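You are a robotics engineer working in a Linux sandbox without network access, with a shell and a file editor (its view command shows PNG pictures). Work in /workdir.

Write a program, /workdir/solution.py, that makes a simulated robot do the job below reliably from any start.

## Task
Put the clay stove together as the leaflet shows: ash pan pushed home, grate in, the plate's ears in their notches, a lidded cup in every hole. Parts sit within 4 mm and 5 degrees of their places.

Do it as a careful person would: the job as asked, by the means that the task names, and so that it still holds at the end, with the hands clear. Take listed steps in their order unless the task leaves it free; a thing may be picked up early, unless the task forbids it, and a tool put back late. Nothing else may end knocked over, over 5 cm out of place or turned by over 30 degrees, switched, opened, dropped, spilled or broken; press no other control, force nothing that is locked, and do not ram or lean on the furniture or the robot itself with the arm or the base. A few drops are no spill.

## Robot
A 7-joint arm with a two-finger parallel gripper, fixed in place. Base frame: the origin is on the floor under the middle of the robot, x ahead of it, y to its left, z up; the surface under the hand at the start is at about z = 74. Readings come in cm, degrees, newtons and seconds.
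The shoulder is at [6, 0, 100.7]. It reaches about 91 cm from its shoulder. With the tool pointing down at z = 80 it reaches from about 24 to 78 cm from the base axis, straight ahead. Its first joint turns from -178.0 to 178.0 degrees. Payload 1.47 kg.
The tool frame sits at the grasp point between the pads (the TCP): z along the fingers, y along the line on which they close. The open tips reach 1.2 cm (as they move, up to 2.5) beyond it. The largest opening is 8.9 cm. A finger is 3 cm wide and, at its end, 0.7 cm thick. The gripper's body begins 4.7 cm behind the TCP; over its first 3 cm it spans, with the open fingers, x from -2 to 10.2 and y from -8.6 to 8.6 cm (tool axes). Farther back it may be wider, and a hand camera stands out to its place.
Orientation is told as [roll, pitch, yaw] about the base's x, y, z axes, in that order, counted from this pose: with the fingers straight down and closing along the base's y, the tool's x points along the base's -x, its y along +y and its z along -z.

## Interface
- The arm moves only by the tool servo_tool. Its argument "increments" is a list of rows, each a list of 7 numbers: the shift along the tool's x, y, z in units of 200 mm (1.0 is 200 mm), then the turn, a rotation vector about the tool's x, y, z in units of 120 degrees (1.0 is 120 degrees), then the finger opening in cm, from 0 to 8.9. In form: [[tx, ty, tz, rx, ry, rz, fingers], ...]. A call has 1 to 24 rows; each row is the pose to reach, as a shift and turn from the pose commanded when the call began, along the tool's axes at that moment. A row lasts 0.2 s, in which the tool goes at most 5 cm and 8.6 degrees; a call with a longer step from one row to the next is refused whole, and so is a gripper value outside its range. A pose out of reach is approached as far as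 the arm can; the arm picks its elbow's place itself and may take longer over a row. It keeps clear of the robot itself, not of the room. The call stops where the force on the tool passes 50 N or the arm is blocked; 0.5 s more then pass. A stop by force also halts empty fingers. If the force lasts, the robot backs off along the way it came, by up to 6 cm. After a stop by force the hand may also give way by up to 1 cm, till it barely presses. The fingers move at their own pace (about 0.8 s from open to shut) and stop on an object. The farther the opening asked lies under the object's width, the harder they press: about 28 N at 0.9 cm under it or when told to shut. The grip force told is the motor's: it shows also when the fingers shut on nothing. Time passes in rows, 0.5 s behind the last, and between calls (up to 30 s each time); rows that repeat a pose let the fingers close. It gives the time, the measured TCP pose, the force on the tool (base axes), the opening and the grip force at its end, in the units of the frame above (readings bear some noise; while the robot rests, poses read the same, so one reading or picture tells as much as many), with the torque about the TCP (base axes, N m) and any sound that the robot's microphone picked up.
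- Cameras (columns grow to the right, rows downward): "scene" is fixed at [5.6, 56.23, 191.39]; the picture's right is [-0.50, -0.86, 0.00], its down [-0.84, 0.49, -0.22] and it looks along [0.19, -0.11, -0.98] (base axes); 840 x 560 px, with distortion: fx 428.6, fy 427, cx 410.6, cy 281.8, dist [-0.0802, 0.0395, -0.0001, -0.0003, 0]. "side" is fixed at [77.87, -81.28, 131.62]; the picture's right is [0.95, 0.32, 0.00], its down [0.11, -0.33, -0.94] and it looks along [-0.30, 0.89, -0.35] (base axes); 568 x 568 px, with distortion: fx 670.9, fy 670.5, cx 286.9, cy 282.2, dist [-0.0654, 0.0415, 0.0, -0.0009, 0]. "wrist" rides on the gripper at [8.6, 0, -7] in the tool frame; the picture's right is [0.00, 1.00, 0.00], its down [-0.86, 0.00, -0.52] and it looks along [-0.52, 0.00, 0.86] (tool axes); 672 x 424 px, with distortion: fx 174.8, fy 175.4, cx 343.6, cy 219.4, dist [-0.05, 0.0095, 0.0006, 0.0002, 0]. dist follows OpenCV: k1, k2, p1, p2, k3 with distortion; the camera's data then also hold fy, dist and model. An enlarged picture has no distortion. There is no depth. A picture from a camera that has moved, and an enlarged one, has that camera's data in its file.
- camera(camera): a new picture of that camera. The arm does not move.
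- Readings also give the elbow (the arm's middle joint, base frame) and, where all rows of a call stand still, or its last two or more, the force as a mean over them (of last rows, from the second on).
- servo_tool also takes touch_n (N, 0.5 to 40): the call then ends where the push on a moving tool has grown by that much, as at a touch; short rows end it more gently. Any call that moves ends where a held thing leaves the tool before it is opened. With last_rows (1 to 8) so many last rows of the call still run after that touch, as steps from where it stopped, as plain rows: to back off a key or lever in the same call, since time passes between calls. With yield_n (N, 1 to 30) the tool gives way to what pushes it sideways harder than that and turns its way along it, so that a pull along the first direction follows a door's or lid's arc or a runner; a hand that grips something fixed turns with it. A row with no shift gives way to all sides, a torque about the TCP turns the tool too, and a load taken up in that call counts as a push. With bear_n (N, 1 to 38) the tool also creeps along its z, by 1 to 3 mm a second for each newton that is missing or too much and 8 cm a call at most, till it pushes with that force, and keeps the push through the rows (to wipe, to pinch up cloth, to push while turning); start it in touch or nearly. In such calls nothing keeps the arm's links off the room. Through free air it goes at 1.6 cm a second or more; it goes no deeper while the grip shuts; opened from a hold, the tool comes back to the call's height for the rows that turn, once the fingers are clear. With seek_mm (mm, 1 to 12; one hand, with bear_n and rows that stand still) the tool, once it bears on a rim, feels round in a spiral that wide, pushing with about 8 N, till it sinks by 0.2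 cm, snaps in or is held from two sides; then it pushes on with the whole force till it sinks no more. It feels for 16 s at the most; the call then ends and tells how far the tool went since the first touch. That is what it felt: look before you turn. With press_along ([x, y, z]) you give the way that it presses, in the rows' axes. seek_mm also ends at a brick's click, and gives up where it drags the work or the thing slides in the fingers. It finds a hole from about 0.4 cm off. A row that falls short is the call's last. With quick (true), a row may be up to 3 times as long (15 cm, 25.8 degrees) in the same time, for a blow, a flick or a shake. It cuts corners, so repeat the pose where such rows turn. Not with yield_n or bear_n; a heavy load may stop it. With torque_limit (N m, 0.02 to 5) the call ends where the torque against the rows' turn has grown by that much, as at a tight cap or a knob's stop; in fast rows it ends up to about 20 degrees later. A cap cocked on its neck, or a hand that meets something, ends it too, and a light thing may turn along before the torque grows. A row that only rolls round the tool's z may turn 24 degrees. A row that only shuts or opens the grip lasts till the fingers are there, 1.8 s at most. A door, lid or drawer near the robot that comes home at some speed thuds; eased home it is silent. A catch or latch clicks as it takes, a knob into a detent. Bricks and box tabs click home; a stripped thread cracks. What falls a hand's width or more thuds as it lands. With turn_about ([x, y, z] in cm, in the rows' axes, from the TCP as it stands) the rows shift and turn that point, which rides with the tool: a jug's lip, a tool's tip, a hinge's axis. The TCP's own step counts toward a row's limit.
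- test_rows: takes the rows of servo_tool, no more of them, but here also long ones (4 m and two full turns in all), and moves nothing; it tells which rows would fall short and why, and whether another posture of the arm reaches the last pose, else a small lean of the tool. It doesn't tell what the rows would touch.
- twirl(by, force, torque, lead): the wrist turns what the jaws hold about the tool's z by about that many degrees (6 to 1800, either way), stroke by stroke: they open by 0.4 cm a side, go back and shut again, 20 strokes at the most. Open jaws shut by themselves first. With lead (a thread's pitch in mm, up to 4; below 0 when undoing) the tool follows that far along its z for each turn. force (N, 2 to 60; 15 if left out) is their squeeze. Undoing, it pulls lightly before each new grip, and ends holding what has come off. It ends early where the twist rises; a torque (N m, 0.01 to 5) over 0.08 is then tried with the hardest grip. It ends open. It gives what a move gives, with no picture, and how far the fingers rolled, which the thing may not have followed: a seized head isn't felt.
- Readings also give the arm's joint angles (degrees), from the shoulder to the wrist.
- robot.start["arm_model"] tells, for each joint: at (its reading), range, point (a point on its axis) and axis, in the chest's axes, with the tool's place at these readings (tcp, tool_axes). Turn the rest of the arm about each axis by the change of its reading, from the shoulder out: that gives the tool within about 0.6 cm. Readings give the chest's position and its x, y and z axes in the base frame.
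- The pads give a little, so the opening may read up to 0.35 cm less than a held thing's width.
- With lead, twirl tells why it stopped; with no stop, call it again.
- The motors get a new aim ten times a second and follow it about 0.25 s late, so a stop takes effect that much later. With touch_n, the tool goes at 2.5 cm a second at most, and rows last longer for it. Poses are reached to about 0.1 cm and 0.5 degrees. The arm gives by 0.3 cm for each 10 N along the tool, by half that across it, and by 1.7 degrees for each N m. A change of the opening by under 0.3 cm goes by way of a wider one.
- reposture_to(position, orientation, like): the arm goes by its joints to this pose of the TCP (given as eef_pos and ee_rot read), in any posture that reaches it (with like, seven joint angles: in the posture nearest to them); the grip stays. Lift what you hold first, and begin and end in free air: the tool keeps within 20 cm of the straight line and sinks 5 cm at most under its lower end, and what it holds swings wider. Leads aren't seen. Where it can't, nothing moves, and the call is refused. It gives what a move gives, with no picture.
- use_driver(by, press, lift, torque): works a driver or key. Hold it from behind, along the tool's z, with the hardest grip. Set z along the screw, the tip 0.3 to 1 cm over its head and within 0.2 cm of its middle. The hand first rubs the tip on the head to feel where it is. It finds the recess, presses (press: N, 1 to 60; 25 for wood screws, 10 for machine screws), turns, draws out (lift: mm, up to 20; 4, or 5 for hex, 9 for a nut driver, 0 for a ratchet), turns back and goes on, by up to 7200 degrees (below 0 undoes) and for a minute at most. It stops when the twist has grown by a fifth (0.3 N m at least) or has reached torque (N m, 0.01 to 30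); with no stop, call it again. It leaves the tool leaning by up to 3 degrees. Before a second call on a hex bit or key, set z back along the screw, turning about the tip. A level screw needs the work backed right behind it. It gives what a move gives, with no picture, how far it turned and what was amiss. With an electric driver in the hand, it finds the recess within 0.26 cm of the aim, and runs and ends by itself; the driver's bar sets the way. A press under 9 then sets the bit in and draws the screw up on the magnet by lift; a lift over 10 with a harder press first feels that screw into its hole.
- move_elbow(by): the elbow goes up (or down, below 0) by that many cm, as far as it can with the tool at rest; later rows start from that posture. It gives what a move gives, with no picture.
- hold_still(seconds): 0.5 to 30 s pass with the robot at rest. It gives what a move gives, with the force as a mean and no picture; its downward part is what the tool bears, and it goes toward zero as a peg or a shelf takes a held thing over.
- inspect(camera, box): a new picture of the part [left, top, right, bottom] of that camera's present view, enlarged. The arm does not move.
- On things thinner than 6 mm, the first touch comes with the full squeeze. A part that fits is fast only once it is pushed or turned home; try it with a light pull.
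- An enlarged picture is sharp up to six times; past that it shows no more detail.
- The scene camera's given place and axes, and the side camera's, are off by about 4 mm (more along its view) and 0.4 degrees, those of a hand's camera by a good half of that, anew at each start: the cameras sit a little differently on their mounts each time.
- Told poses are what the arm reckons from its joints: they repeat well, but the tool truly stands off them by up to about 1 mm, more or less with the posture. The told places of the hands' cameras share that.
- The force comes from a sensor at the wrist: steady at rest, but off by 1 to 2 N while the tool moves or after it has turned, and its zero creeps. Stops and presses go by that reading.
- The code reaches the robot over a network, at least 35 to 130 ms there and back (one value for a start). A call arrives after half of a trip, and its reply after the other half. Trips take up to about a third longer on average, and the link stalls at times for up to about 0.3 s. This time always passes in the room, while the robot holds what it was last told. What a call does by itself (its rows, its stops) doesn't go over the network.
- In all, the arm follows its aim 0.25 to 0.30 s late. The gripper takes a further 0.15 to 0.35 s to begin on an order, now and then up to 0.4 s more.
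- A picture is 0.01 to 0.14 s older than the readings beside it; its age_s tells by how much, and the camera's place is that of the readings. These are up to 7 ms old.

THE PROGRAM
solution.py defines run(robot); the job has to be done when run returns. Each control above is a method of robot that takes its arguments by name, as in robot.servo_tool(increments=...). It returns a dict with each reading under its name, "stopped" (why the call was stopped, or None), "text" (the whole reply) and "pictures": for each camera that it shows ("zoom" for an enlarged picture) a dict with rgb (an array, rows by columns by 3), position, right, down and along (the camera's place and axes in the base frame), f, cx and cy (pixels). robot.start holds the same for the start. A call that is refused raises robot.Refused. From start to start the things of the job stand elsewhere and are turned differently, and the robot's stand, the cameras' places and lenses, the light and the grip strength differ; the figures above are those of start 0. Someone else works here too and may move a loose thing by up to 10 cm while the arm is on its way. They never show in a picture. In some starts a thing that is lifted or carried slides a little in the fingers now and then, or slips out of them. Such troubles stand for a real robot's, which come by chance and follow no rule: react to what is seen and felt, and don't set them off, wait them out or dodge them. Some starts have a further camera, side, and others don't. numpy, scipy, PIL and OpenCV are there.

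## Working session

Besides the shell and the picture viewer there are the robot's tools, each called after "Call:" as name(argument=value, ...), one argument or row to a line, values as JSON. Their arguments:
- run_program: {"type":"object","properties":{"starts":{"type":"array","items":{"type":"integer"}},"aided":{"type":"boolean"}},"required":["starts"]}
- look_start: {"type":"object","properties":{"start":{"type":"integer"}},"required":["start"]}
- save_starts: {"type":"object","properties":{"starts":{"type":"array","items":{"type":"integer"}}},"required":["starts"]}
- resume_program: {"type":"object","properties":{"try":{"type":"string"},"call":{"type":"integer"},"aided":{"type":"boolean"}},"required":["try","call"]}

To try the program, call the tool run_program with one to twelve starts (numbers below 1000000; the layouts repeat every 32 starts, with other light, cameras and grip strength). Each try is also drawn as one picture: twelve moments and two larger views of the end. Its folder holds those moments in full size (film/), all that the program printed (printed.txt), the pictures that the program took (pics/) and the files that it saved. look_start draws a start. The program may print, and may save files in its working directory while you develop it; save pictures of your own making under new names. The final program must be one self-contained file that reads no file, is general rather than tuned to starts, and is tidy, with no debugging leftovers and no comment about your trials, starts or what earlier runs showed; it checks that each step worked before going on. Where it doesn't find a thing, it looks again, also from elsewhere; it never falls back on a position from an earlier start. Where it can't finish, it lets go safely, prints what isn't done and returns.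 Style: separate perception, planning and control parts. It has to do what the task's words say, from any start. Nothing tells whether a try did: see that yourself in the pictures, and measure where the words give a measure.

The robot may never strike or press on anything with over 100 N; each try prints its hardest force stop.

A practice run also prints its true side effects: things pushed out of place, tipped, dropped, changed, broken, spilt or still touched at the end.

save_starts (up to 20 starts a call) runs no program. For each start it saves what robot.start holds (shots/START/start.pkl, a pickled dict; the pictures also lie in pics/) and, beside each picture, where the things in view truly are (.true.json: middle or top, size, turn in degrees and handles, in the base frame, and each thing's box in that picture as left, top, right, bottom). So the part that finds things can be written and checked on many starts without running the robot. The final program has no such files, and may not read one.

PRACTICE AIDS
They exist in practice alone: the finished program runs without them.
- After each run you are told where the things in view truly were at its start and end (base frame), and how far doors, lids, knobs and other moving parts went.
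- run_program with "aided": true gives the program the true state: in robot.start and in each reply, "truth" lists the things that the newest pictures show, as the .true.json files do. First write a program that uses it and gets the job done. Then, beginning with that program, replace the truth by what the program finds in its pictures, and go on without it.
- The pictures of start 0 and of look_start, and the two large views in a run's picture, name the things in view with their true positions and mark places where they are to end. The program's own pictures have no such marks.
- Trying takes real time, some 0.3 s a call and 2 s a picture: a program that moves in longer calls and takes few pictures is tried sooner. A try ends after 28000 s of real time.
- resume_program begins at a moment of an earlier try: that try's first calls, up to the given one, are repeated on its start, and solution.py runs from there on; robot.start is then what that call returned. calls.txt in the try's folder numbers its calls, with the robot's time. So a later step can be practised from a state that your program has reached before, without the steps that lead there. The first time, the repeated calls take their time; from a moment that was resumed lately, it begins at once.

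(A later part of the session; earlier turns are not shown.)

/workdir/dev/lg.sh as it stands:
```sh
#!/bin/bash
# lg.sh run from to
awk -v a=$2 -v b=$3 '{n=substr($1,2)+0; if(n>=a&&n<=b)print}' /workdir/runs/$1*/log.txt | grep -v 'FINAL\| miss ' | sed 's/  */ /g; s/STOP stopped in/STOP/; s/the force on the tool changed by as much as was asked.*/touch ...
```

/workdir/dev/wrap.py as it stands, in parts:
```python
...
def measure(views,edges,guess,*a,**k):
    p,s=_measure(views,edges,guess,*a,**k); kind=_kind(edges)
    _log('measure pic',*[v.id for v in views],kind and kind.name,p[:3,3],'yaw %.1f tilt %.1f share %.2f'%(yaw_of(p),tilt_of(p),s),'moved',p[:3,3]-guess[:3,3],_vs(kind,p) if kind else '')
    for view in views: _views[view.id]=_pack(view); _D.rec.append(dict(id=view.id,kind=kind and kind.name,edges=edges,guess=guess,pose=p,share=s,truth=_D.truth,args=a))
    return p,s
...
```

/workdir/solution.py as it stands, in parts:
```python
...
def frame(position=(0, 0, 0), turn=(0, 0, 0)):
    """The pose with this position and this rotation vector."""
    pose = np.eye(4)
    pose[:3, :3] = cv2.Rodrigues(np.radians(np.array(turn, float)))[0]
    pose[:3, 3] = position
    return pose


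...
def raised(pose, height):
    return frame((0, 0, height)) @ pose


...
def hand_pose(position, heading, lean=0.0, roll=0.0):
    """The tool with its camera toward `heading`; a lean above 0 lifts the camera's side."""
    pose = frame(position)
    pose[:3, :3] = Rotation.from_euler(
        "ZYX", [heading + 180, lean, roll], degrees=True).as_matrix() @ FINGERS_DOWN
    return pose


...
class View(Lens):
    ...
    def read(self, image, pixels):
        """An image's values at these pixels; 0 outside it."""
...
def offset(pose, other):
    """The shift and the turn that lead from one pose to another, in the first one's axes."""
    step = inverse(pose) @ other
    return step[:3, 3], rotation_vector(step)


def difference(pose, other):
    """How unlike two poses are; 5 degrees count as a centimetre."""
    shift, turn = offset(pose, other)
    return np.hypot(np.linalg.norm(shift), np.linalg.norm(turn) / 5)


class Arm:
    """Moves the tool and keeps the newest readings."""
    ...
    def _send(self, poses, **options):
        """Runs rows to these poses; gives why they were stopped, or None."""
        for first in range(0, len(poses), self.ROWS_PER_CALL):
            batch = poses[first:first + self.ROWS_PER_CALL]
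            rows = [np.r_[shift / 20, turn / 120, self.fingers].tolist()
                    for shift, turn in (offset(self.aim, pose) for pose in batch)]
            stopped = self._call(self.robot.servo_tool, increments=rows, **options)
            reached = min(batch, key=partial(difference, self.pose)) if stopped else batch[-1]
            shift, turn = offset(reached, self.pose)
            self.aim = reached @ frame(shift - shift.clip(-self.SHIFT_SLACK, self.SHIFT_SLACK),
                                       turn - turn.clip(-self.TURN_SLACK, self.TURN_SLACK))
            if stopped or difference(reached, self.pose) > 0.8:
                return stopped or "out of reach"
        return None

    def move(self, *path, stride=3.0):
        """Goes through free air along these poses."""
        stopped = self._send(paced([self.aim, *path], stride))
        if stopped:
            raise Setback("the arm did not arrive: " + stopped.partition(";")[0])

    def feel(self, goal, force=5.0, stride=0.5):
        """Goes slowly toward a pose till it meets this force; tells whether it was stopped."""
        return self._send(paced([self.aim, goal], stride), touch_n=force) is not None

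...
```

Call:
run_program(
  starts=[8,59,24],
  aided=true,
)

```text
start 8: the program ran to its end; ended at 1766 s after 857 calls; force stops 0; side effects: none; picture: runs/016_start8/film.png
truly, at the start (base frame, cm): clay stove middle [51.6, -33.0, 79.3], turned -141.0 degrees; ash pan middle [70.2, 7.5, 75.6], turned -34.0 degrees; fire grate middle [56.2, -5.9, 75.7], turned -140.0 degrees; mould plate middle [87.3, -15.2, 76.2], turned -87.0 degrees; clay cake cup middle [47.1, -54.9, 75.2], turned -159.0 degrees; clay cup lid middle [28.4, -45.1, 75.7], turned -136.0 degrees; clay cake cup middle [36.5, -63.1, 75.2], turned -38.0 degrees; clay cup lid middle [17.6, -41.4, 75.7], turned -155.0 degrees; clay cake cup middle [20.2, -70.8, 75.2], turned 103.0 degrees; clay cup lid middle [36.6, -23.2, 75.7], turned -46.0 degrees; clay cake cup middle [29.8, -28.9, 75.2], turned -148.0 degrees; clay cup lid middle [37.3, -47.3, 75.7], turned -69.0 degrees; clay cake cup middle [7.8, -47.4, 75.2], turned 138.0 degrees; clay cup lid middle [12.6, -54.4, 75.7], turned 176.0 degrees; clay cake cup middle [22.9, -61.5, 75.2], turned -39.0 degrees; clay cup lid middle [21.1, -50.4, 75.7], turned -126.0 degrees
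truly, at the end (base frame, cm): clay stove middle [51.6, -33.0, 79.3], turned -141.0 degrees; ash pan middle [48.2, -28.7, 76.2], turned -140.0 degrees; fire grate middle [51.7, -33.2, 80.7], turned -172.0 degrees; mould plate middle [51.7, -33.2, 85.9], turned -140.0 degrees; clay cake cup middle [45.1, -34.3, 85.1], turned 61.0 degrees; clay cup lid middle [28.4, -45.1, 75.7], turned -136.0 degrees; clay cake cup middle [49.4, -39.6, 85.1], turned 47.0 degrees; clay cup lid middle [17.6, -41.4, 75.7], turned -155.0 degrees; clay cake cup middle [47.5, -28.0, 85.1], turned -142.0 degrees; clay cup lid middle [24.6, -35.3, 75.7], turned -78.0 degrees; clay cake cup middle [58.5, -32.2, 85.1], turned 177.0 degrees; clay cup lid middle [37.3, -47.3, 75.7], turned -69.0 degrees; clay cake cup middle [56.2, -38.5, 85.1], turned -54.0 degrees; clay cup lid middle [12.6, -54.4, 75.7], turned 176.0 degrees; clay cake cup middle [54.1, -26.9, 85.1], turned -15.0 degrees; clay cup lid middle [21.1, -50.4, 75.7], turned -126.0 degrees
cups: the arm did not arrive: stopped in row 9: the held thing left the tool
cups: a cup has come out of its place
cups: a cup has come out of its place
cups: a cup has come out of its place
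cups: a cup has come out of its place
cups: a cup has come out of its place
cups: a cup has come out of its place
cups: a cup has come out of its place
cups: the cup does not sit properly
cups: a cup has come out of its place
cups: a cup has come out of its place
cups: the arm did not arrive: stopped in row 8: the held thing left the tool
cups: a cup has come out of its place
cups: a cup has come out of its place
Not done: cups, lids

start 59: the program ran to its end; ended at 515 s after 296 calls; force stops 0; side effects: none; picture: runs/016_start59/film.png
truly, at the start (base frame, cm): clay stove middle [56.6, 3.8, 79.3], turned -90.0 degrees; ash pan middle [44.9, 38.1, 75.6], turned -4.0 degrees; fire grate middle [36.6, 13.3, 75.7], turned -92.0 degrees; mould plate middle [75.1, 31.3, 76.2], turned 4.0 degrees; clay cake cup middle [61.8, -16.6, 75.2], turned -174.0 degrees; clay cup lid middle [49.3, -36.9, 75.7], turned 158.0 degrees; clay cake cup middle [49.5, -47.9, 75.2], turned 42.0 degrees; clay cup lid middle [50.4, -27.8, 75.7], turned -78.0 degrees; clay cake cup middle [60.2, -37.7, 75.2], turned -156.0 degrees; clay cup lid middle [39.3, -10.8, 75.7], turned 15.0 degrees; clay cake cup middle [59.4, -24.9, 75.2], turned -121.0 degrees; clay cup lid middle [35.4, -36.6, 75.7], turned -6.0 degrees; clay cake cup middle [48.8, -15.6, 75.2], turned 46.0 degrees; clay cup lid middle [36.2, 1.4, 75.7], turned -89.0 degrees; clay cake cup middle [32.8, -19.6, 75.2], turned -118.0 degrees; clay cup lid middle [63.4, -50.4, 75.7], turned 77.0 degrees
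truly, at the end (base frame, cm): clay stove middle [56.6, 3.8, 79.3], turned -90.0 degrees; ash pan middle [51.1, 3.6, 76.2], turned -90.0 degrees; fire grate middle [56.6, 3.6, 80.7], turned -118.0 degrees; mould plate middle [56.6, 3.6, 85.9], turned -89.0 degrees; clay cake cup middle [59.8, 9.5, 85.1], turned 173.0 degrees; clay cup lid middle [53.0, 9.2, 87.4], turned -153.0 degrees; clay cake cup middle [49.8, 3.4, 85.1], turned 165.0 degrees; clay cup lid middle [60.1, -2.5, 87.4], turned -44.0 degrees; clay cake cup middle [53.2, -2.5, 85.1], turned -122.0 degrees; clay cup lid middle [63.3, 3.5, 87.4], turned 34.0 degrees; clay cake cup middle [60.1, -2.3, 85.1], turned -48.0 degrees; clay cup lid middle [53.2, -2.6, 87.4], turned 38.0 degrees; clay cake cup middle [63.4, 3.6, 85.1], turned 120.0 degrees; clay cup lid middle [59.8, 9.4, 87.4], turned -28.0 degrees; clay cake cup middle [53.1, 9.3, 85.1], turned -72.0 degrees; clay cup lid middle [49.8, 3.2, 87.4], turned 125.0 degrees
ash pan: the fingers did not close on the ash pan
The stove is put together.

start 24: the program ran to its end; ended at 1968 s after 1025 calls; force stops 0; side effects: none; picture: runs/016_start24/film.png
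truly, at the start (base frame, cm): clay stove middle [42.5, -12.8, 79.3], turned -84.0 degrees; ash pan middle [29.1, 31.3, 75.6], turned 159.0 degrees; fire grate middle [29.8, 7.4, 75.7], turned -80.0 degrees; mould plate middle [60.6, 28.2, 76.2], turned -106.0 degrees; clay cake cup middle [42.9, -32.8, 75.2], turned -93.0 degrees; clay cup lid middle [34.1, -32.3, 75.7], turned 114.0 degrees; clay cake cup middle [52.5, -37.9, 75.2], turned -94.0 degrees; clay cup lid middle [31.7, -57.4, 75.7], turned 38.0 degrees; clay cake cup middle [52.5, -50.4, 75.2], turned 10.0 degrees; clay cup lid middle [22.3, -31.1, 75.7], turned 21.0 degrees; clay cake cup middle [24.1, -7.1, 75.2], turned -84.0 degrees; clay cup lid middle [23.1, -22.0, 75.7], turned -141.0 degrees; clay cake cup middle [25.7, -39.5, 75.2], turned -75.0 degrees; clay cup lid middle [23.0, -49.7, 75.7], turned -107.0 degrees; clay cake cup middle [39.7, -43.6, 75.2], turned -99.0 degrees; clay cup lid middle [42.8, -55.1, 75.7], turned 149.0 degrees
truly, at the end (base frame, cm): clay stove middle [42.6, -12.8, 79.3], turned -84.0 degrees; ash pan middle [37.1, -13.4, 76.2], turned -84.0 degrees; fire grate middle [42.7, -12.8, 80.7], turned -119.0 degrees; mould plate middle [42.8, -12.9, 85.9], turned -84.0 degrees; clay cake cup middle [46.8, -18.5, 85.1], turned -19.0 degrees; clay cup lid middle [34.1, -32.3, 75.7], turned 114.0 degrees; clay cake cup middle [45.7, -6.7, 85.1], turned -106.0 degrees; clay cup lid middle [31.7, -57.4, 75.7], turned 38.0 degrees; clay cake cup middle [36.1, -13.5, 85.1], turned -10.0 degrees; clay cup lid middle [22.3, -31.1, 75.7], turned 21.0 degrees; clay cake cup middle [49.6, -12.3, 85.1], turned 170.0 degrees; clay cup lid middle [31.2, -46.0, 75.7], turned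 -157.0 degrees; clay cake cup middle [40.0, -19.1, 85.1], turned 21.0 degrees; clay cup lid middle [23.0, -49.7, 75.7], turned -107.0 degrees; clay cake cup middle [38.9, -7.4, 85.1], turned -64.0 degrees; clay cup lid middle [42.8, -55.1, 75.7], turned 149.0 degrees
ash pan: the arm did not arrive: out of reach
cups: the arm did not arrive: stopped in row 9: the held thing left the tool
cups: the arm did not arrive: stopped in row 9: the held thing left the tool
cups: a cup has come out of its place
cups: a cup has come out of its place
cups: a cup has come out of its place
cups: a cup has come out of its place
cups: a cup has come out of its place
cups: a cup has come out of its place
cups: a cup has come out of its place
cups: a cup has come out of its place
cups: a cup has come out of its place
cups: a cup has come out of its place
cups: a cup has come out of its place
cups: a cup has come out of its place
cups: a cup has come out of its place
cups: the cup does not sit properly
cups: the cup does not sit properly
cups: a cup has come out of its place
cups: a cup has come out of its place
Not done: cups, lids
```

```bash
cd /workdir; ls runs | tail -3; python3 dev/sum.py 016
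```

```text
016_start24
016_start59
016_start8
== 016_start24 ['[1025 1968]  END real 2225 cpu 143 pics 303']
   [21 45] SETBACK out of reach
   [104 213] SETBACK stopped in row 9: the held thing left the tool
   [116 230] SETBACK stopped in row 9: the held thing left the tool
   [219 384] SETBACK a cup has come out of its place
   [230 403] SILHOUETTE pic 226 228 230 cup [ 49.6 -12.31 83.96] tilt 0 share 0.98 cpu 1 err [ 0. -0.01 -1.14] dyaw 0.0 true tilt 0
   [259 460] SETBACK a cup has come out of its place
   [270 479] SILHOUETTE pic 266 268 270 cup [ 49.77 -12.25 83.97] tilt 3 share 0.98 cpu 2 err [ 0.17 0.05 -1.13] dyaw 0.0 true tilt 0
   [310 557] SILHOUETTE pic 306 308 310 cup [ 46.87 -18.5 83.99] tilt 1 share 0.97 cpu 2 err [ 0.07 -0. -1.11] dyaw 0.0 true tilt 0
   [325 597] SILHOUETTE pic 321 323 325 cup [ 40.07 -19.14 83.99] tilt 2 share 0.98 cpu 1 err [ 0.07 -0.04 -1.11] dyaw 0.0 true tilt 0
   [340 635] SILHOUETTE pic 336 338 340 cup [ 49.73 -12.24 84.02] tilt 2 share 0.98 cpu 2 err [ 0.13 0.06 -1.08] dyaw 0.0 true tilt 0
   [409 756] SILHOUETTE pic 405 407 409 cup [ 49.73 -12.35 84.02] tilt 3 share 0.98 cpu 2 err [ 0.13 0.05 -1.08] dyaw 0.0 true tilt 0
   [425 799] SILHOUETTE pic 421 423 425 cup [ 40.07 -19.24 83.95] tilt 2 share 0.98 cpu 1 err [ 0.07 -0.04 -1.15] dyaw 0.0 true tilt 0
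   [480 901] SILHOUETTE pic 476 478 480 cup [ 49.68 -12.24 83.98] tilt 2 share 0.98 cpu 1 err [ 0.08 0.06 -1.12] dyaw 0.0 true tilt 0
   [520 977] SILHOUETTE pic 516 518 520 cup [ 49.64 -12.35 83.94] tilt 0 share 0.98 cpu 1 err [ 0.04 0.05 -1.16] dyaw 0.0 true tilt 0
   [560 1053] SILHOUETTE pic 556 558 560 cup [ 40.05 -19.16 84. ] tilt 0 share 0.97 cpu 1 err [ 0.05 0.04 -1.1 ] dyaw 0.0 true tilt 0
   [599 1128] SILHOUETTE pic 595 597 599 cup [ 49.7 -12.27 83.95] tilt 1 share 0.98 cpu 2 err [ 0.1 0.03 -1.15] dyaw 0.0 true tilt 0
   [639 1206] SILHOUETTE pic 635 637 639 cup [ 46.74 -18.5 83.94] tilt 1 share 0.97 cpu 2 err [ 0.04 -0. -1.16] dyaw 0.0 true tilt 0
   [653 1243] SILHOUETTE pic 649 651 653 cup [ 49.66 -12.3 83.98] tilt 2 share 0.98 cpu 2 err [ 0.06 -0. -1.12] dyaw 0.0 true tilt 0
   [708 1348] SILHOUETTE pic 704 706 708 cup [ 49.7 -12.26 83.95] tilt 0 share 0.98 cpu 3 err [ 0.1 0.04 -1.15] dyaw 0.0 true tilt 0
   [748 1427] SILHOUETTE pic 744 746 748 cup [ 49.57 -12.34 83.95] tilt 0 share 0.98 cpu 2 err [ 0.07 -0.04 -1.15] dyaw 0.0 true tilt 0
   [788 1506] SILHOUETTE pic 784 786 788 cup [ 40.1 -19.26 84.02] tilt 3 share 0.98 cpu 1 err [ 0.1 -0.06 -1.08] dyaw 0.0 true tilt 0
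   [802 1543] SILHOUETTE pic 798 800 802 cup [ 49.73 -12.22 84. ] tilt 3 share 0.98 cpu 1 err [ 0.13 0.08 -1.1 ] dyaw 0.0 true tilt 0
   [857 1644] SILHOUETTE pic 853 855 857 cup [ 46.88 -18.41 84. ] tilt 2 share 0.97 cpu 1 err [ 0.08 -0.01 -1.1 ] dyaw 0.0 true tilt 0
   [871 1680] SILHOUETTE pic 867 869 871 cup [ 49.69 -12.3 83.95] tilt 2 share 0.98 cpu 1 err [ 0.09 -0. -1.15] dyaw 0.0 true tilt 0
   [894 1726] SETBACK the cup does not sit properly
   [905 1743] SILHOUETTE pic 901 903 905 cup [ 49.83 -12.28 84.15] tilt 4 share 0.98 cpu 1 err [ 0.13 0.02 -1.15] dyaw 0.0 true tilt 4
   [928 1788] SETBACK the cup does not sit properly
   [939 1805] SILHOUETTE pic 935 937 939 cup [ 49.8 -12.18 84.16] tilt 5 share 0.98 cpu 1 err [ 0.2 0.12 -1.14] dyaw 0.0 true tilt 4
   [982 1884] SETBACK a cup has come out of its place
   [993 1903] SILHOUETTE pic 989 991 993 cup [ 49.61 -12.25 83.94] tilt 2 share 0.98 cpu 1 err [ 0.01 -0.05 -1.16] dyaw 0.0 true tilt 0
   [1022 1962] SETBACK a cup has come out of its place
   final 15 11 ['e cup 0.29 t0 y65', 'p lid 18.61 t0 y-162', 'e cup 0.35 t0 y-22', 'p lid 40.95 t0 y122', 'e cup 0.26 t0 y74']
== 016_start59 ['[296 514]  END real 791 cpu 23 pics 92']
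   [42 81] SETBACK the fingers did not close on the ash pan
   final 15 10 ['e cup 0.28 t0 y-97', 'p lid 0.53 t0 y-63', 'e cup 0.40 t0 y-105', 'p lid 0.42 t0 y46', 'e cup 0.41 t0 y-32']
== 016_start8 ['[857 1766]  END real 1985 cpu 120 pics 249']
   [149 289] SETBACK stopped in row 9: the held thing left the tool
   [191 364] SETBACK a cup has come out of its place
   [202 384] SILHOUETTE pic 198 200 202 cup [ 56.18 -38.65 83.99] tilt 3 share 0.99 cpu 1 err [-0.02 -0.15 -1.11] dyaw 0.0 true tilt 0
   [217 423] SILHOUETTE pic 213 215 217 cup [ 44.97 -34.54 84.01] tilt 1 share 0.99 cpu 2 err [-0.03 -0.04 -1.09] dyaw 0.0 true tilt 0
   [262 517] SETBACK a cup has come out of its place
   [273 538] SILHOUETTE pic 269 271 273 cup [ 56.13 -38.57 83.96] tilt 2 share 0.99 cpu 2 err [-0.07 -0.07 -1.14] dyaw 0.0 true tilt 0
   [288 578] SILHOUETTE pic 284 286 288 cup [ 44.95 -34.35 83.98] tilt 1 share 0.99 cpu 1 err [-0.05 -0.05 -1.12] dyaw 0.0 true tilt 0
   [344 690] SILHOUETTE pic 340 342 344 cup [ 56.11 -38.57 83.95] tilt 3 share 0.99 cpu 2 err [-0.09 -0.07 -1.15] dyaw 0.0 true tilt 0
   [359 730] SILHOUETTE pic 355 357 359 cup [ 45.06 -34.39 83.96] tilt 2 share 0.99 cpu 1 err [-0.04 -0.09 -1.14] dyaw 0.0 true tilt 0
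   [415 842] SILHOUETTE pic 411 413 415 cup [ 56.23 -38.61 84.01] tilt 2 share 0.99 cpu 2 err [ 0.13 -0.11 -1.09] dyaw 0.0 true tilt 0
   [430 882] SILHOUETTE pic 426 428 430 cup [ 44.98 -34.54 84. ] tilt 1 share 0.99 cpu 1 err [-0.02 -0.04 -1.1 ] dyaw 0.0 true tilt 0
   [486 991] SILHOUETTE pic 482 484 486 cup [ 56.14 -38.54 84. ] tilt 2 share 0.99 cpu 1 err [ 0.04 -0.04 -1.1 ] dyaw 0.0 true tilt 0
   [526 1072] SILHOUETTE pic 522 524 526 cup [ 56.09 -38.57 83.98] tilt 1 share 0.99 cpu 1 err [-0.01 -0.07 -1.12] dyaw 0.0 true tilt 0
   [566 1153] SILHOUETTE pic 562 564 566 cup [ 44.98 -34.48 84. ] tilt 2 share 0.99 cpu 1 err [-0.02 -0.08 -1.1 ] dyaw 0.0 true tilt 0
   [582 1197] SILHOUETTE pic 578 580 582 cup [ 56.03 -38.56 83.98] tilt 4 share 0.99 cpu 1 err [-0.07 0.04 -1.12] dyaw 0.0 true tilt 0
   [604 1249] CHANGED e cup [56.1, -38.6, 85.3] yaw 7.0 tilt 4 z [83.8, 86.7]
   [606 1251] SETBACK the cup does not sit properly
   [617 1271] SILHOUETTE pic 613 615 617 cup [ 56.15 -38.7 84.16] tilt 3 share 0.99 cpu 2 err [ 0.05 -0.1 -1.14] dyaw 0.0 true tilt 4
   [660 1355] SETBACK a cup has come out of its place
   [671 1376] SILHOUETTE pic 667 669 671 cup [ 56.2 -38.67 84.02] tilt 3 share 0.99 cpu 3 err [ 0.1 -0.07 -1.08] dyaw 0.0 true tilt 0
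   [686 1418] SILHOUETTE pic 682 684 686 cup [ 45.06 -34.51 83.96] tilt 0 share 0.99 cpu 2 err [-0.04 -0.01 -1.14] dyaw 0.0 true tilt 0
   [731 1510] SETBACK a cup has come out of its place
   [742 1530] SILHOUETTE pic 738 740 742 cup [ 44.97 -34.48 83.96] tilt 1 share 0.99 cpu 2 err [-0.03 -0.08 -1.14] dyaw 0.0 true tilt 0
   [758 1570] SETBACK stopped in row 8: the held thing left the tool
   [783 1610] SETBACK a cup has come out of its place
   [794 1631] SILHOUETTE pic 790 792 794 cup [ 56.17 -38.64 83.99] tilt 1 share 0.99 cpu 1 err [-0.03 -0.14 -1.11] dyaw 0.0 true tilt 0
   [809 1670] SILHOUETTE pic 805 807 809 cup [ 45.05 -34.51 84. ] tilt 1 share 0.99 cpu 1 err [-0.05 -0.01 -1.1 ] dyaw 0.0 true tilt 0
   [854 1760] SETBACK a cup has come out of its place
   final 15 12 ['e cup 0.32 t0 y-158', 'p lid 23.03 t0 y5', 'e cup 0.34 t0 y-172', 'p lid 30.58 t0 y-14', 'e cup 0.33 t0 y-1']
```

```bash
cd /workdir; for r in 8 59 24; do grep -h "calibrate\|measure pic [0-9]* \(mould\|grate\)" runs/016_start$r/log.txt | head -9 | sed 's/  */ /g; s/measure pic [0-9]*//; s/true tilt.*//' | cut -c1-150; echo; done; dev/lg.sh 016_start8 191 191 | sed 's/measure pic//' | head -6;  dev/lg.sh 016_start24 219 219 | sed 's/measure pic//'| head -6
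```

```text
[14 35] calibrate [-0.02 0.28 0.08] [-0.23 0. 0.01] [ 51.6 -33.08 73.99] yaw -140.62 share 0.82 err [-0. -0.08 -1.81] dyaw 0.4 
[52 120]  grate [56.15 -5.96 74. ] yaw -0.0 tilt 0.0 share 1.00 moved [ 0.03 -0.03 0. ] err [-0.05 -0.06 -1.7 ] dyaw 0.0 
[57 130]  grate [ 51.64 -33.15 85.59] yaw -35.4 tilt 0.0 share 0.95 moved [-0.04 0.03 0.01] err [-0.06 -0.05 -1.61] dyaw 0.0 
[63 141]  grate [ 51.72 -33.24 79.04] yaw -35.4 tilt 0.1 share 0.88 moved [ 0.13 -0.13 -0.29] err [ 0.02 -0.04 -1.66] dyaw 0.0 
[66 146]  mould plate [ 87.31 -15.34 74.01] yaw 93.0 tilt 0.0 share 0.88 moved [-0.02 0.01 0.01] err [ 0.01 -0.14 -2.19] dyaw 0.0 
[71 158]  mould plate [ 51.51 -33.04 87.29] yaw 39.6 tilt 0.5 share 0.99 moved [-0.04 0.11 -0. ] err [ 0.01 -0.04 -2.11] dyaw 0.6 
[76 165]  mould plate [ 51.67 -33.12 86.65] yaw 39.5 tilt 0.0 share 0.95 moved [-0. 0.02 -0.68] err [ 0.07 -0.02 -2.15] dyaw 0.5 
[82 176]  mould plate [ 51.63 -33.17 83.77] yaw 39.6 tilt 0.2 share 0.77 moved [ 0.03 -0.08 0.06] err [-0.07 -0.07 -2.13] dyaw 0.6 
[91 190]  mould plate [ 51.64 -33.25 83.74] yaw 40.4 tilt 0.0 share 0.69 moved [ 0.01 -0.08 0. ] err [-0.06 -0.15 -2.16] dyaw 1.4 

[13 27] calibrate [ 0.26 0.03 -0.22] [-0.13 0.01 -0.1 ] [56.51 3.72 73.99] yaw -89.46 share 0.87 err [-0.09 -0.08 -1.81] dyaw 0.5 
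[16 31]  grate [36.57 13.19 74. ] yaw -1.2 tilt 0.0 share 0.97 moved [ 0.03 -0.01 -0. ] err [-0.03 -0.11 -1.7 ] dyaw 0.0 
[75 150]  grate [38.67 21.13 74. ] yaw -0.0 tilt 0.0 share 1.00 moved [ 0.02 0.01 -0. ] err [-0.03 -0.07 -1.7 ] dyaw 0.0 
[80 160]  grate [56.63 3.6 85.54] yaw -29.6 tilt 0.5 share 1.00 moved [0.14 0.05 0. ] err [-0.07 -0.1 -1.66] dyaw 0.0 
[86 171]  grate [56.56 3.54 79. ] yaw -29.7 tilt 0.9 share 0.99 moved [-0.1 -0.14 -0.01] err [-0.04 -0.06 -1.7 ] dyaw 0.0 
[89 175]  mould plate [75.06 31.17 74.01] yaw 4.1 tilt 0.0 share 0.88 moved [0.25 0.42 0.01] err [-0.04 -0.13 -2.19] dyaw 0.1 
[94 186]  mould plate [56.46 3.56 87.21] yaw -89.4 tilt 0.4 share 0.92 moved [ 0.12 -0.03 0.04] err [-0.04 -0.14 -2.19] dyaw 0.6 
[100 196]  mould plate [56.35 3.65 83.73] yaw -89.2 tilt 0.8 share 0.78 moved [-0.18 -0.1 -0.01] err [-0.05 -0.05 -2.17] dyaw 0.8 
[109 210]  mould plate [56.37 3.64 83.75] yaw -89.5 tilt 0.0 share 0.60 moved [ 0.02 -0. 0. ] err [-0.03 -0.06 -2.15] dyaw 0.5 

[14 31] calibrate [ 0.23 -0.14 -0.21] [-0.1 -0.14 -0.21] [ 42.56 -12.84 73.99] yaw -84.06 share 0.84 err [ 0.06 -0.04 -1.81] dyaw -0.1 
[70 149]  grate [29.9 7.36 74.01] yaw 0.0 tilt 0.0 share 1.00 moved [0.1 0.07 0.01] err [ 0.1 -0.04 -1.69] dyaw 0.0 
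[75 159]  grate [ 42.58 -12.79 85.58] yaw -38.8 tilt 0.5 share 0.97 moved [-0.1 0.01 0.05] err [-0.02 0.01 -1.52] dyaw 0.0 
[81 169]  grate [ 42.73 -12.82 79.08] yaw -38.7 tilt 0.5 share 0.88 moved [ 0.13 -0.05 -0.06] err [ 0.03 -0.02 -1.62] dyaw 0.0 
[86 179]  mould plate [60.56 28.2 74.01] yaw 74.0 tilt 0.0 share 0.78 moved [-0.34 0.11 0.01] err [-0.04 0. -2.19] dyaw -0.0 
[91 190]  mould plate [ 42.56 -12.88 87.27] yaw 95.6 tilt 0.1 share 0.80 moved [-0.06 -0.04 0.03] err [ 0.06 0.02 -2.13] dyaw 0.6 
[97 201]  mould plate [ 42.64 -12.91 83.77] yaw 96.2 tilt 0.4 share 0.83 moved [ 0.08 -0.02 0.03] err [ 0.04 -0.01 -2.13] dyaw 0.2 
[130 248]  mould plate [ 42.79 -12.99 83.74] yaw 95.1 tilt 0.0 share 0.73 moved [ 0.16 -0.09 0. ] err [ 0.19 -0.09 -2.16] dyaw -0.9 
[146 272]  mould plate [ 42.74 -12.89 83.74] yaw 95.9 tilt 0.0 share 0.80 moved [0.1 0.02 0. ] err [-0.06 0.11 -2.16] dyaw -0.1 

[191 364]  188 191 cup [ 56.14 -38.51 83.92] yaw 10.5 tilt 2.9 share 0.67 moved [-0.02 0.04 0.01] err [-0.06 -0.01 -1.18] dyaw 0.0 true tilt 0
[191 364]  188 191 cup [ 58.53 -32.28 83.94] yaw -36.0 tilt 1.1 share 0.66 moved [ 0.1 -0.1 0.02] err [ 0.03 -0.08 -1.16] dyaw 0.0 true tilt 0
[191 364]  188 191 cup [ 49.44 -39.59 83.93] yaw 84.5 tilt 2.2 share 0.60 moved [-0.03 -0.01 0.01] err [ 0.04 0.01 -1.17] dyaw 0.0 true tilt 0
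[191 364]  188 191 cup [ 54.17 -26.94 83.83] yaw 24.6 tilt 0.5 share 0.69 moved [ 0.03 0.03 -0.08] err [ 0.07 -0.04 -1.27] dyaw 0.0 true tilt 0
[191 364]  188 191 cup [ 44.97 -34.46 83.88] yaw 39.6 tilt 2.8 share 0.59 moved [-0.02 0.06 -0.04] err [-0.03 0.04 -1.22] dyaw 0.0 true tilt 0
[191 364]  188 191 cup [ 47.47 -28.09 83.87] yaw 114.9 tilt 0.5 share 0.75 moved [-0.1 -0.01 -0.04] err [-0.03 -0.09 -1.23] dyaw 0.0 true tilt 0
[219 384]  216 219 cup [ 49.53 -12.28 83.96] yaw 33.6 tilt 3.2 share 0.81 moved [-0.02 0.06 0.05] err [-0.07 0.02 -1.14] dyaw 0.0 true tilt 0
[219 384]  216 219 cup [ 46.87 -18.47 83.96] yaw -127.6 tilt 2.0 share 0.75 moved [0.05 0.03 0.05] err [ 0.07 0.03 -1.14] dyaw 0.0 true tilt 0
[219 384]  216 219 cup [45.67 -6.78 83.95] yaw -9.0 tilt 1.4 share 0.75 moved [ 0.01 -0.07 0.03] err [-0.03 -0.08 -1.15] dyaw 0.0 true tilt 0
[219 384]  216 219 cup [ 40.16 -19.05 83.96] yaw 65.1 tilt 1.6 share 0.67 moved [0.06 0.08 0.05] err [ 0.16 0.05 -1.14] dyaw 0.0 true tilt 0
[219 384]  216 219 cup [38.97 -7.48 83.97] yaw 36.5 tilt 1.3 share 0.79 moved [ 0.04 -0.02 0.05] err [ 0.07 -0.08 -1.13] dyaw 0.0 true tilt 0
[219 384]  216 219 cup [ 36.12 -13.59 83.98] yaw -23.0 tilt 0.9 share 0.74 moved [0.04 0.01 0.06] err [ 0.02 0.01 -1.12] dyaw 0.0 true tilt 0
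```

```bash
cd /workdir; dev/lg.sh 016_start59 205 235 175 | grep -v "world pic\|held"| sed 's/measure pic//; s/q \[.*\]//'
```

```text
[205 367]  205 lid [63.32 3.55 89.11] yaw 15.4 tilt 0.4 share 0.86 moved [ 0.07 0.05 -0.06] err [ 0.02 -0.05 -1.69] dyaw 0.0 true tilt 0
[206 367]  206 cup [63.27 3.59 83.92] yaw 75.2 tilt 0.0 share 0.89 moved [-0.02 -0.05 0. ] err [-0.03 -0.11 -1.18] dyaw 0.0 true tilt 0
[207 368] . servo 3 [63.26,3.5,93.62] [0.3,-0.4,-176.6] F [-0.1,0.1,-0.5] w 1.49  
[208 370] . servo 7 4 [63.28,3.55,91.44] [0.3,-0.4,-176.6] F [-0.3,0.1,-0.2] w 1.49  
[209 373] . servo 14 8 [63.33,3.51,90.05] [0.1,-0.1,-176.6] F [-0.1,-0.4,0.6] w 1.49  STOP row 13: touch
[210 374] . servo 1 [63.35,3.51,90.04] [0.0,-0.8,-176.5] F [0.3,0.1,-0.1] w 3.35  
[211 376] . servo 5 [63.28,3.53,94.93] [0.0,-0.8,-176.5] F [0.1,-0.2,-0.3] w 3.35  
[212 376]  212 lid [63.33 3.42 85.65] yaw 15.4 tilt 2.2 share 0.96 moved [-0.09 -0.13 0.02] err [ 0.03 -0.08 -1.75] dyaw 0.0 true tilt 0
[212 376] > seat lid cup[59.75 9.48 83.92]
[212 376] > pick lid[ 42.08 -20.82 74. ]
[213 380] . servo 15 [41.98,-20.82,83.36] [0.2,-0.1,150.0] F [0.2,-0.1,-0.4] w 3.35  
[215 380]  215 lid [ 42.06 -20.93 74. ] yaw -0.7 tilt 0.0 share 1.00 moved [-0.12 0.05 -0. ] err [-0.04 -0.13 -1.7 ] dyaw 0.0 true tilt 0
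[216 382] . servo 3 [42.02,-20.94,82.14] [0.2,-0.2,150.0] F [0.0,0.4,-0.2] w 3.35  
[217 384] . servo 10 6 [42.02,-20.91,78.43] [0.2,-0.2,150.1] F [0.2,-0.2,0.2] w 3.35  
[218 386] . servo 1 [42.03,-20.92,78.45] [0.2,-0.2,150.1] F [0.3,-0.3,0.2] w 1.43  
[218 386] > insert cup[59.75 9.48 83.92]
[219 390] . servo 18 [59.77,9.52,93.54] [-0.2,-0.2,-163.3] F [0.1,-0.2,-0.3] w 1.43  
[220 390]  220 lid [59.78 9.41 89.15] yaw 46.2 tilt 0.5 share 0.83 moved [0.04 0.07 0.01] err [-0.02 -0.09 -1.65] dyaw 0.0 true tilt 0
[221 390]  221 cup [59.78 9.42 83.92] yaw -13.8 tilt 0.0 share 0.93 moved [ 0.03 -0.05 0. ] err [-0.02 -0.08 -1.18] dyaw 0.0 true tilt 0
[222 391] . servo 3 [59.81,9.3,93.6] [0.0,-0.6,-163.3] F [-0.1,-0.2,-0.5] w 1.43  
[223 393] . servo 7 4 [59.78,9.38,91.38] [0.0,-0.7,-163.3] F [0.2,-0.3,-0.4] w 1.43  
[224 396] . servo 14 8 [59.8,9.37,90.15] [0.1,-0.6,-163.3] F [-0.3,0.1,1.2] w 1.43  STOP row 13: touch
[225 398] . servo 1 [59.79,9.37,90.15] [0.1,-0.6,-163.3] F [-0.1,0.0,0.0] w 3.35  
[226 399] . servo 5 [59.77,9.36,94.95] [0.0,-0.6,-163.3] F [-0.2,0.0,0.1] w 3.35  
[227 399]  227 lid [59.77 9.26 85.66] yaw 46.1 tilt 1.7 share 0.97 moved [-0.08 -0.17 -0.05] err [-0.03 -0.14 -1.74] dyaw 0.0 true tilt 0
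[227 399] > seat lid cup[60.09 -2.25 83.92]
[227 399] > pick lid[ 50.45 -27.85 74. ]
[228 404] . servo 17 [50.45,-27.87,83.2] [0.1,-0.2,150.0] F [-0.3,0.3,0.2] w 3.35  
[230 404]  230 lid [ 50.43 -27.86 74. ] yaw -2.9 tilt 0.0 share 0.79 moved [-0.11 0.05 -0. ] err [ 0.03 -0.06 -1.7 ] dyaw 0.0 true tilt 0
[231 405] . servo 3 [50.37,-27.87,81.92] [0.2,-0.2,150.0] F [0.0,0.2,0.2] w 3.35  
[232 408] . servo 10 6 [50.38,-27.86,78.38] [0.2,-0.2,150.0] F [-0.3,-0.2,0.1] w 3.35  
[233 409] . servo 1 [50.38,-27.85,78.38] [0.2,-0.2,150.0] F [-0.1,0.0,0.2] w 1.49  
[233 409] > insert cup[60.09 -2.25 83.92]
[234 413] . servo 15 [60.08,-2.29,93.54] [0.2,-0.4,-176.7] F [-0.3,-0.2,-0.5] w 1.49  
[235 413]  235 lid [60.1 -2.41 89.18] yaw 30.4 tilt 0.4 share 0.84 moved [ 0.05 0.05 -0.03] err [ 0. -0.11 -1.62] dyaw 0.0 true tilt 0
```

```bash
cd /workdir; ls runs/016_start59; sed -n '219,224p' runs/016_start59/calls.txt | cut -c1-300; awk '{n=substr($1,2)+0; if(n>=204&&n<=256)print}' runs/016_start59/log.txt | grep " miss \|servo" | sed 's/  */ /g; s/F \[.*//' | cut -c1-100 | grep -B1 miss | grep -v "^--" | head -50
```

```text
calls.txt
film
film.png
log.txt
pics
printed.txt
rec.pkl
solution.py
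219 390.0 s servo_tool
220 390.0 s inspect
221 390.1 s inspect
222 391.4 s servo_tool
223 393.4 s servo_tool
224 396.5 s servo_tool
[210 374] . servo 1 [63.35, 3.51, 90.04] [0.0, -0.8, -176.5] 
[210 374] miss [ 0.1 0.05 -0.04] [ 0.12 -0.3 -0.2 ]
[213 380] . servo 15 [41.98, -20.82, 83.36] [0.2, -0.1, 150.0] 
[213 380] miss [-0.08 0.05 -0.11] [-0.2 -0.1 -0. ]
[216 382] . servo 3 [42.02, -20.94, 82.14] [0.2, -0.2, 150.0] 
[216 382] miss [-0.03 0.03 -0.14] [-0.2 -0.2 0.32]
[226 399] . servo 5 [59.77, 9.36, 94.95] [0.0, -0.6, -163.3] 
[226 399] miss [0.04 0.02 0.09] [ 0.19 -0.02 0.08]
[237 414] . servo 3 [60.13, -2.4, 93.49] [0.1, -0.4, -176.7] 
[237 414] miss [ 0.08 -0. 0.1 ] [0.08 0.13 0.26]
[238 416] . servo 7 4 [60.1, -2.41, 91.29] [0.1, -0.4, -176.7] 
[238 416] miss [0.05 0.01 0.1 ] [0.08 0.13 0.26]
[240 421] . servo 1 [60.08, -2.34, 90.06] [0.4, -0.8, -176.7] 
[240 421] miss [-0.01 -0.06 0.09] [-0.22 -0.27 0.26]
[249 437] . servo 22 [52.92, 9.29, 93.39] [0.1, -0.4, -161.2] 
[249 437] miss [0.02 0.01 0.11] [-0.1 -0.3 -0.13]
```

```bash
cd /workdir; cat src/[a-z]_*.py > solution.py; cat >> solution.py <<'E'
def run(robot):
    np.set_printoptions(precision=2,suppress=True,linewidth=200)
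    arm=Arm(robot); rng=np.random.default_rng(0); f=open('log.txt','w')
    for slack in ((9,99),(0.08,0.4),(0,0)):
        E=[]
        for i in range(12):
            Arm.SHIFT_SLACK,Arm.TURN_SLACK=slack
            arm.move(hand_pose((45+rng.uniform(-8,8),rng.uniform(-25,25),103),rng.uniform(120,240)))
            g=hand_pose((48+rng.uniform(-6,6),rng.uniform(-6,6),97),rng.uniform(150,210))
            arm.move(raised(g,3.5)); e=[np.r_[offset(raised(g,3.5),arm.pose)]]
            g=g@frame(rng.normal(0,0.1,3),rng.normal(0,0.4,3))
            arm.move(raised(g,3.5)); e.append(np.r_[offset(raised(g,3.5),arm.pose)])
            arm.feel(raised(g,1.3),4); e.append(np.r_[offset(raised(g,1.3),arm.pose)])
            arm.feel(g,8,stride=0.18); e.append(np.r_[offset(g,arm.pose)]); E.append(e)
        E=np.array(E); print(slack,'\n',np.sqrt((E**2).mean(0)),file=f)
        if slack[0]>1: print(E[:4],file=f)
    f.close()
E
```

```text
(no output)
```

Call:
run_program(
  starts=[59],
  aided=true,
)

```text
start 59: the program crashed; ended at 14 s after 6 calls; force stops 0; side effects: none; picture: runs/017_start59/film.png
truly, at the start (base frame, cm): clay stove middle [56.6, 3.8, 79.3], turned -90.0 degrees; ash pan middle [44.9, 38.1, 75.6], turned -4.0 degrees; fire grate middle [36.6, 13.3, 75.7], turned -92.0 degrees; mould plate middle [75.1, 31.3, 76.2], turned 4.0 degrees; clay cake cup middle [61.8, -16.6, 75.2], turned -174.0 degrees; clay cup lid middle [49.3, -36.9, 75.7], turned 158.0 degrees; clay cake cup middle [49.5, -47.9, 75.2], turned 42.0 degrees; clay cup lid middle [50.4, -27.8, 75.7], turned -78.0 degrees; clay cake cup middle [60.2, -37.7, 75.2], turned -156.0 degrees; clay cup lid middle [39.3, -10.8, 75.7], turned 15.0 degrees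; clay cake cup middle [59.4, -24.9, 75.2], turned -121.0 degrees; clay cup lid middle [35.4, -36.6, 75.7], turned -6.0 degrees; clay cake cup middle [48.8, -15.6, 75.2], turned 46.0 degrees; clay cup lid middle [36.2, 1.4, 75.7], turned -89.0 degrees; clay cake cup middle [32.8, -19.6, 75.2], turned -118.0 degrees; clay cup lid middle [63.4, -50.4, 75.7], turned 77.0 degrees
truly, at the end (base frame, cm): clay stove middle [56.6, 3.8, 79.3], turned -90.0 degrees; ash pan middle [44.9, 38.1, 75.6], turned -4.0 degrees; fire grate middle [36.6, 13.3, 75.7], turned -92.0 degrees; mould plate middle [75.1, 31.3, 76.2], turned 4.0 degrees; clay cake cup middle [61.8, -16.6, 75.2], turned -174.0 degrees; clay cup lid middle [49.3, -36.9, 75.7], turned 158.0 degrees; clay cake cup middle [49.5, -47.9, 75.2], turned 42.0 degrees; clay cup lid middle [50.4, -27.8, 75.7], turned -78.0 degrees; clay cake cup middle [60.2, -37.7, 75.2], turned -156.0 degrees; clay cup lid middle [39.3, -10.8, 75.7], turned 15.0 degrees; clay cake cup middle [59.4, -24.9, 75.2], turned -121.0 degrees; clay cup lid middle [35.4, -36.6, 75.7], turned -6.0 degrees; clay cake cup middle [48.8, -15.6, 75.2], turned 46.0 degrees; clay cup lid middle [36.2, 1.4, 75.7], turned -89.0 degrees; clay cake cup middle [32.8, -19.6, 75.2], turned -118.0 degrees; clay cup lid middle [63.4, -50.4, 75.7], turned 77.0 degrees
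Traceback (most recent call last):
  File "solution.py", line 1732, in run
    arm.move(hand_pose((45+rng.uniform(-8,8),rng.uniform(-25,25),103),rng.uniform(120,240)))
    ~~~~~~~~^^^^^^^^^^^^^^^^^^^^^^^^^^^^^^^^^^^^^^^^^^^^^^^^^^^^^^^^^^^^^^^^^^^^^^^^^^^^^^^^
  File "solution.py", line 1230, in move
    raise Setback("the arm did not arrive: " + stopped.partition(";")[0])
<run_path>.Setback: the arm did not arrive: out of reach
```

```bash
cd /workdir; cat runs/017*/log.txt
```

```text
(no output)
```

```bash
cd /workdir; python3 - <<'E'
s=open('solution.py').read()
s=s.replace("            if stopped or difference(reached, self.pose) > 0.8:","            if stopped or difference(reached, self.pose) > 0.8: print(stopped,shift,turn,self.joints,options,file=open('x.txt','a'))\n            if stopped:")
open('solution.py','w').write(s)
E
```

```text
(no output)
```

Call:
run_program(
  starts=[59],
  aided=true,
)

```text
start 59: the program ran to its end; ended at 391 s after 180 calls; force stops 0; side effects: none; picture: runs/018_start59/film.png
truly, at the start (base frame, cm): clay stove middle [56.6, 3.8, 79.3], turned -90.0 degrees; ash pan middle [44.9, 38.1, 75.6], turned -4.0 degrees; fire grate middle [36.6, 13.3, 75.7], turned -92.0 degrees; mould plate middle [75.1, 31.3, 76.2], turned 4.0 degrees; clay cake cup middle [61.8, -16.6, 75.2], turned -174.0 degrees; clay cup lid middle [49.3, -36.9, 75.7], turned 158.0 degrees; clay cake cup middle [49.5, -47.9, 75.2], turned 42.0 degrees; clay cup lid middle [50.4, -27.8, 75.7], turned -78.0 degrees; clay cake cup middle [60.2, -37.7, 75.2], turned -156.0 degrees; clay cup lid middle [39.3, -10.8, 75.7], turned 15.0 degrees; clay cake cup middle [59.4, -24.9, 75.2], turned -121.0 degrees; clay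 cup lid middle [35.4, -36.6, 75.7], turned -6.0 degrees; clay cake cup middle [48.8, -15.6, 75.2], turned 46.0 degrees; clay cup lid middle [36.2, 1.4, 75.7], turned -89.0 degrees; clay cake cup middle [32.8, -19.6, 75.2], turned -118.0 degrees; clay cup lid middle [63.4, -50.4, 75.7], turned 77.0 degrees
truly, at the end (base frame, cm): clay stove middle [56.6, 3.8, 79.3], turned -90.0 degrees; ash pan middle [44.9, 38.1, 75.6], turned -4.0 degrees; fire grate middle [36.6, 13.3, 75.7], turned -92.0 degrees; mould plate middle [75.1, 31.3, 76.2], turned 4.0 degrees; clay cake cup middle [61.8, -16.6, 75.2], turned -174.0 degrees; clay cup lid middle [49.3, -36.9, 75.7], turned 158.0 degrees; clay cake cup middle [49.5, -47.9, 75.2], turned 42.0 degrees; clay cup lid middle [50.4, -27.8, 75.7], turned -78.0 degrees; clay cake cup middle [60.2, -37.7, 75.2], turned -156.0 degrees; clay cup lid middle [39.3, -10.8, 75.7], turned 15.0 degrees; clay cake cup middle [59.4, -24.9, 75.2], turned -121.0 degrees; clay cup lid middle [35.4, -36.6, 75.7], turned -6.0 degrees; clay cake cup middle [48.8, -15.6, 75.2], turned 46.0 degrees; clay cup lid middle [36.2, 1.4, 75.7], turned -89.0 degrees; clay cake cup middle [32.8, -19.6, 75.2], turned -118.0 degrees; clay cup lid middle [63.4, -50.4, 75.7], turned 77.0 degrees
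```

```bash
cd /workdir; cat runs/018*/log.txt; head -5 runs/018*/x.txt | cut -c1-220
```

```text
(9, 99) 
 [[2.27 5.08 1.21 0.24 0.27 0.8 ]
 [2.27 5.09 1.2  0.34 0.23 0.85]
 [2.28 5.1  1.18 0.29 0.24 0.85]
 [2.28 5.1  1.19 0.29 0.24 0.86]]
[[[ 0.05 -0.01  0.   -0.2   0.   -0.13]
  [ 0.04 -0.05  0.06  0.31  0.25 -0.05]
  [ 0.05 -0.    0.02  0.11 -0.05 -0.05]
  [ 0.04 -0.01  0.05  0.11 -0.05 -0.05]]

 [[ 1.25  5.76  1.19 -0.    0.2   0.89]
  [ 1.29  5.78  1.16 -0.24  0.17  0.75]
  [ 1.28  5.79  1.19 -0.24  0.17  0.75]
  [ 1.27  5.74  1.16 -0.24  0.17  0.75]]

 [[ 0.62  5.74  1.29 -0.2  -0.    1.13]
  [ 0.69  5.69  1.3  -0.52 -0.09  0.89]
  [ 0.68  5.73  1.26 -0.22  0.32  0.88]
  [ 0.62  5.71  1.22 -0.22  0.32  0.88]]

 [[ 2.52  5.26  1.23 -0.1   0.2   0.71]
  [ 2.54  5.22  1.33 -0.39  0.11  0.73]
  [ 2.6   5.24  1.25 -0.29  0.21  0.83]
  [ 2.61  5.27  1.29 -0.29  0.21  0.83]]]
(0.08, 0.4) 
 [[0.04 0.08 0.06 0.23 0.29 0.28]
 [0.04 0.04 0.06 0.17 0.24 0.29]
 [0.04 0.05 0.04 0.16 0.24 0.24]
 [0.05 0.04 0.06 0.17 0.24 0.25]]
(0, 0) 
 [[0.04 0.06 0.05 0.27 0.21 0.19]
 [0.05 0.04 0.04 0.14 0.21 0.28]
 [0.03 0.04 0.05 0.13 0.2  0.2 ]
 [0.03 0.03 0.05 0.18 0.21 0.17]]
None [-0.9   5.75  1.4 ] [-0.6  -0.21  0.96] [111.2, -99.8, -40.0, 103.5, -88.1, 140.4, -175.3] {}
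None [1.25 5.76 1.19] [-0.    0.2   0.89] [129.9, -96.9, -48.1, 122.5, -70.7, 128.6, -104.9] {}
None [1.29 5.78 1.16] [-0.24  0.17  0.75] [130.0, -96.7, -48.2, 122.8, -70.8, 128.6, -104.8] {}
None [1.28 5.79 1.19] [-0.24  0.17  0.75] [128.2, -99.0, -50.7, 125.6, -72.9, 127.2, -105.3] {'touch_n': 4}
None [1.27 5.74 1.16] [-0.24  0.17  0.75] [125.6, -98.4, -53.4, 127.4, -73.3, 124.2, -106.3] {'touch_n': 8}
```

```bash
cd /workdir; awk '{n=substr($1,2)+0; if(n>=19&&n<=27)print}' runs/016_start24/log.txt | grep " miss \|servo\|>" | sed 's/  */ /g; s/F \[.*w//' | cut -c1-130; dev/lg.sh 016_start59 37 42 150 | grep -v world; dev/lg.sh 016_start24 887 894 160 | grep -v world; python3 dev/lib.py 016_start24 216 219
```

```text
[19 39] . servo 10 6 [23.83, -7.77, 77.95] [0.2, 38.0, -120.2]  6.8 q [-26, -18, -34, 174, 35, 45, -146] 
[20 41] . servo 1 [23.84, -7.78, 77.97] [0.3, 38.0, -120.1]  5.37 q [-26, -18, -34, 174, 35, 45, -146] 
[20 41] > set_down
[21 45] . servo 19 [33.45, -2.93, 90.68] [-0.2, 37.8, -162.2]  11: joint 2, 4 at its end (1 is at the shoulder); short by 1.8 cm a
[21 45] > recover
[21 45] > free_hand
[21 45] > set_down
[22 48] . servo 10 [41.36, 9.59, 83.45] [-0.1, 38.0, 149.8]  5.37 q [109, -64, -77, 159, -102, 90, 124] 
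[22 48] miss [-0.08 0.11 -0.04] [ 0.33 -0. -0.29]
[23 51] . servo 12 4 [41.27, 9.65, 78.83] [-0.1, 38.0, 149.8]  5.37 q [114, -63, -89, 159, -110, 88, 129] 
[23 51] miss [-0.12 0.11 -0.17] [ 0.33 -0. -0.29]
[24 53] . servo 12 3 [41.38, 9.62, 78.03] [-0.1, 38.0, 149.8] 's line, as far along as the tool got"} 
[25 55] . servo 1 [41.38, 9.62, 78.03] [-0.1, 38.0, 149.8]  6.75 q [115, -63, -91, 159, -112, 88, 130] 
[26 56] . servo 5 [41.36, 9.66, 82.9] [-0.2, 38.0, 149.8]  6.75 q [110, -64, -79, 159, -103, 90, 124] 
[26 56] miss [-0.1 0.04 0.01] [ 0.43 -0. -0.29]
[37 74] . servo 3 [45.34,37.94,86.45] [0.0,-5.0,84.6] F [-0.3,0.5,-0.6] w 8.88 q [42,19,1,112,4,46,136] 
[39 74] measure pic 39 ash pan [44.92 37.99 74. ] yaw -4.1 tilt 0.0 share 0.68 moved [ 0.09 -0.07 -0. ] err [ 0.02 -0.11 -1.6 ] dyaw -0.1 true tilt 0
[40 77] . servo 6 [44.91,37.88,79.72] [0.2,-4.8,85.7] F [-0.2,0.4,-0.3] w 8.88 q [42,25,1,115,5,37,134] 
[40 77] CHANGED h pan [38.0,39.2,75.6] yaw -6.0 tilt 0 z [74.0,77.2]
[41 79] . servo 10 6 [44.95,37.89,76.22] [0.1,-4.9,85.7] F [0.1,0.0,0.2] w 8.88 q [42,29,1,115,5,32,133] 
[42 81] . servo 1 [45.02,38.02,76.52] [0.2,-5.0,85.7] F [0.0,0.9,4.5] w 6.13 q [42,29,1,115,5,33,133] 
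[42 81] CHANGED h pan [38.8,39.3,75.6] yaw -6.0 tilt 0 z [74.0,77.2]
[42 81] SETBACK the fingers did not close on the ash pan
[42 81] > recover
[42 81] > free_hand
[887 1716] measure pic 887 cup [ 49.38 -12.18 87.45] yaw -23.7 tilt 0.7 share 0.68 moved [-0.11 0.03 -0.04] err [-0.02 0.02 -1.25] dyaw 0.0 true tilt 0
[888 1716] measure pic 888 mould plate [ 42.86 -13.02 83.74] yaw 95.5 tilt 0.0 share 0.70 moved [ 0.22 -0.11 -0. ] err [ 0.06 -0.12 -2.16] dyaw -0.5 true tilt 0
[889 1717] . servo 3 [49.74,-12.44,91.11] [-0.1,0.0,140.4] F [-0.1,0.0,-0.7] w 5.4 q [-11,1,-5,126,0,54,24] 
[889 1717] held [-0.04 0.04 -2.41] yaw 108.0 tilt 0 [87.5,89.9]
[890 1719] . servo 7 4 [49.76,-12.4,88.89] [-0.1,0.0,139.9] F [-0.2,-0.3,-0.4] w 5.4 q [-11,3,-5,127,0,50,24] 
[890 1719] held [-0.06 0. -2.39] yaw 107.0 tilt 0 [85.3,87.7]
[891 1722] . servo 14 8 [49.67,-12.32,87.66] [-0.1,-0.2,139.9] F [-3.0,2.1,2.0] w 5.4 q [-11,4,-5,128,1,48,24] STOP row 12: touch
[891 1722] held [ 0.03 0.02 -2.36] yaw 107.0 tilt 3 [83.8,86.7]
[892 1724] . servo 1 [49.65,-12.32,87.65] [-0.1,0.0,139.9] F [0.2,-0.2,-0.2] w 6.8 q [-11,4,-5,128,1,48,24] 
[893 1726] . servo 5 [49.73,-12.44,92.6] [-0.1,0.0,139.9] F [-0.2,-0.4,-0.3] w 6.8 q [-11,0,-5,124,0,56,24] 
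[894 1726] measure pic 894 cup [ 49.71 -12.36 84.06] yaw -24.7 tilt 3.5 share 0.85 moved [ 0.19 -0.1 0.06] err [ 0.01 -0.06 -1.24] dyaw 0.0 true tilt 4
[894 1726] SETBACK the cup does not sit properly
[894 1726] > recover
[894 1726] > free_hand
```

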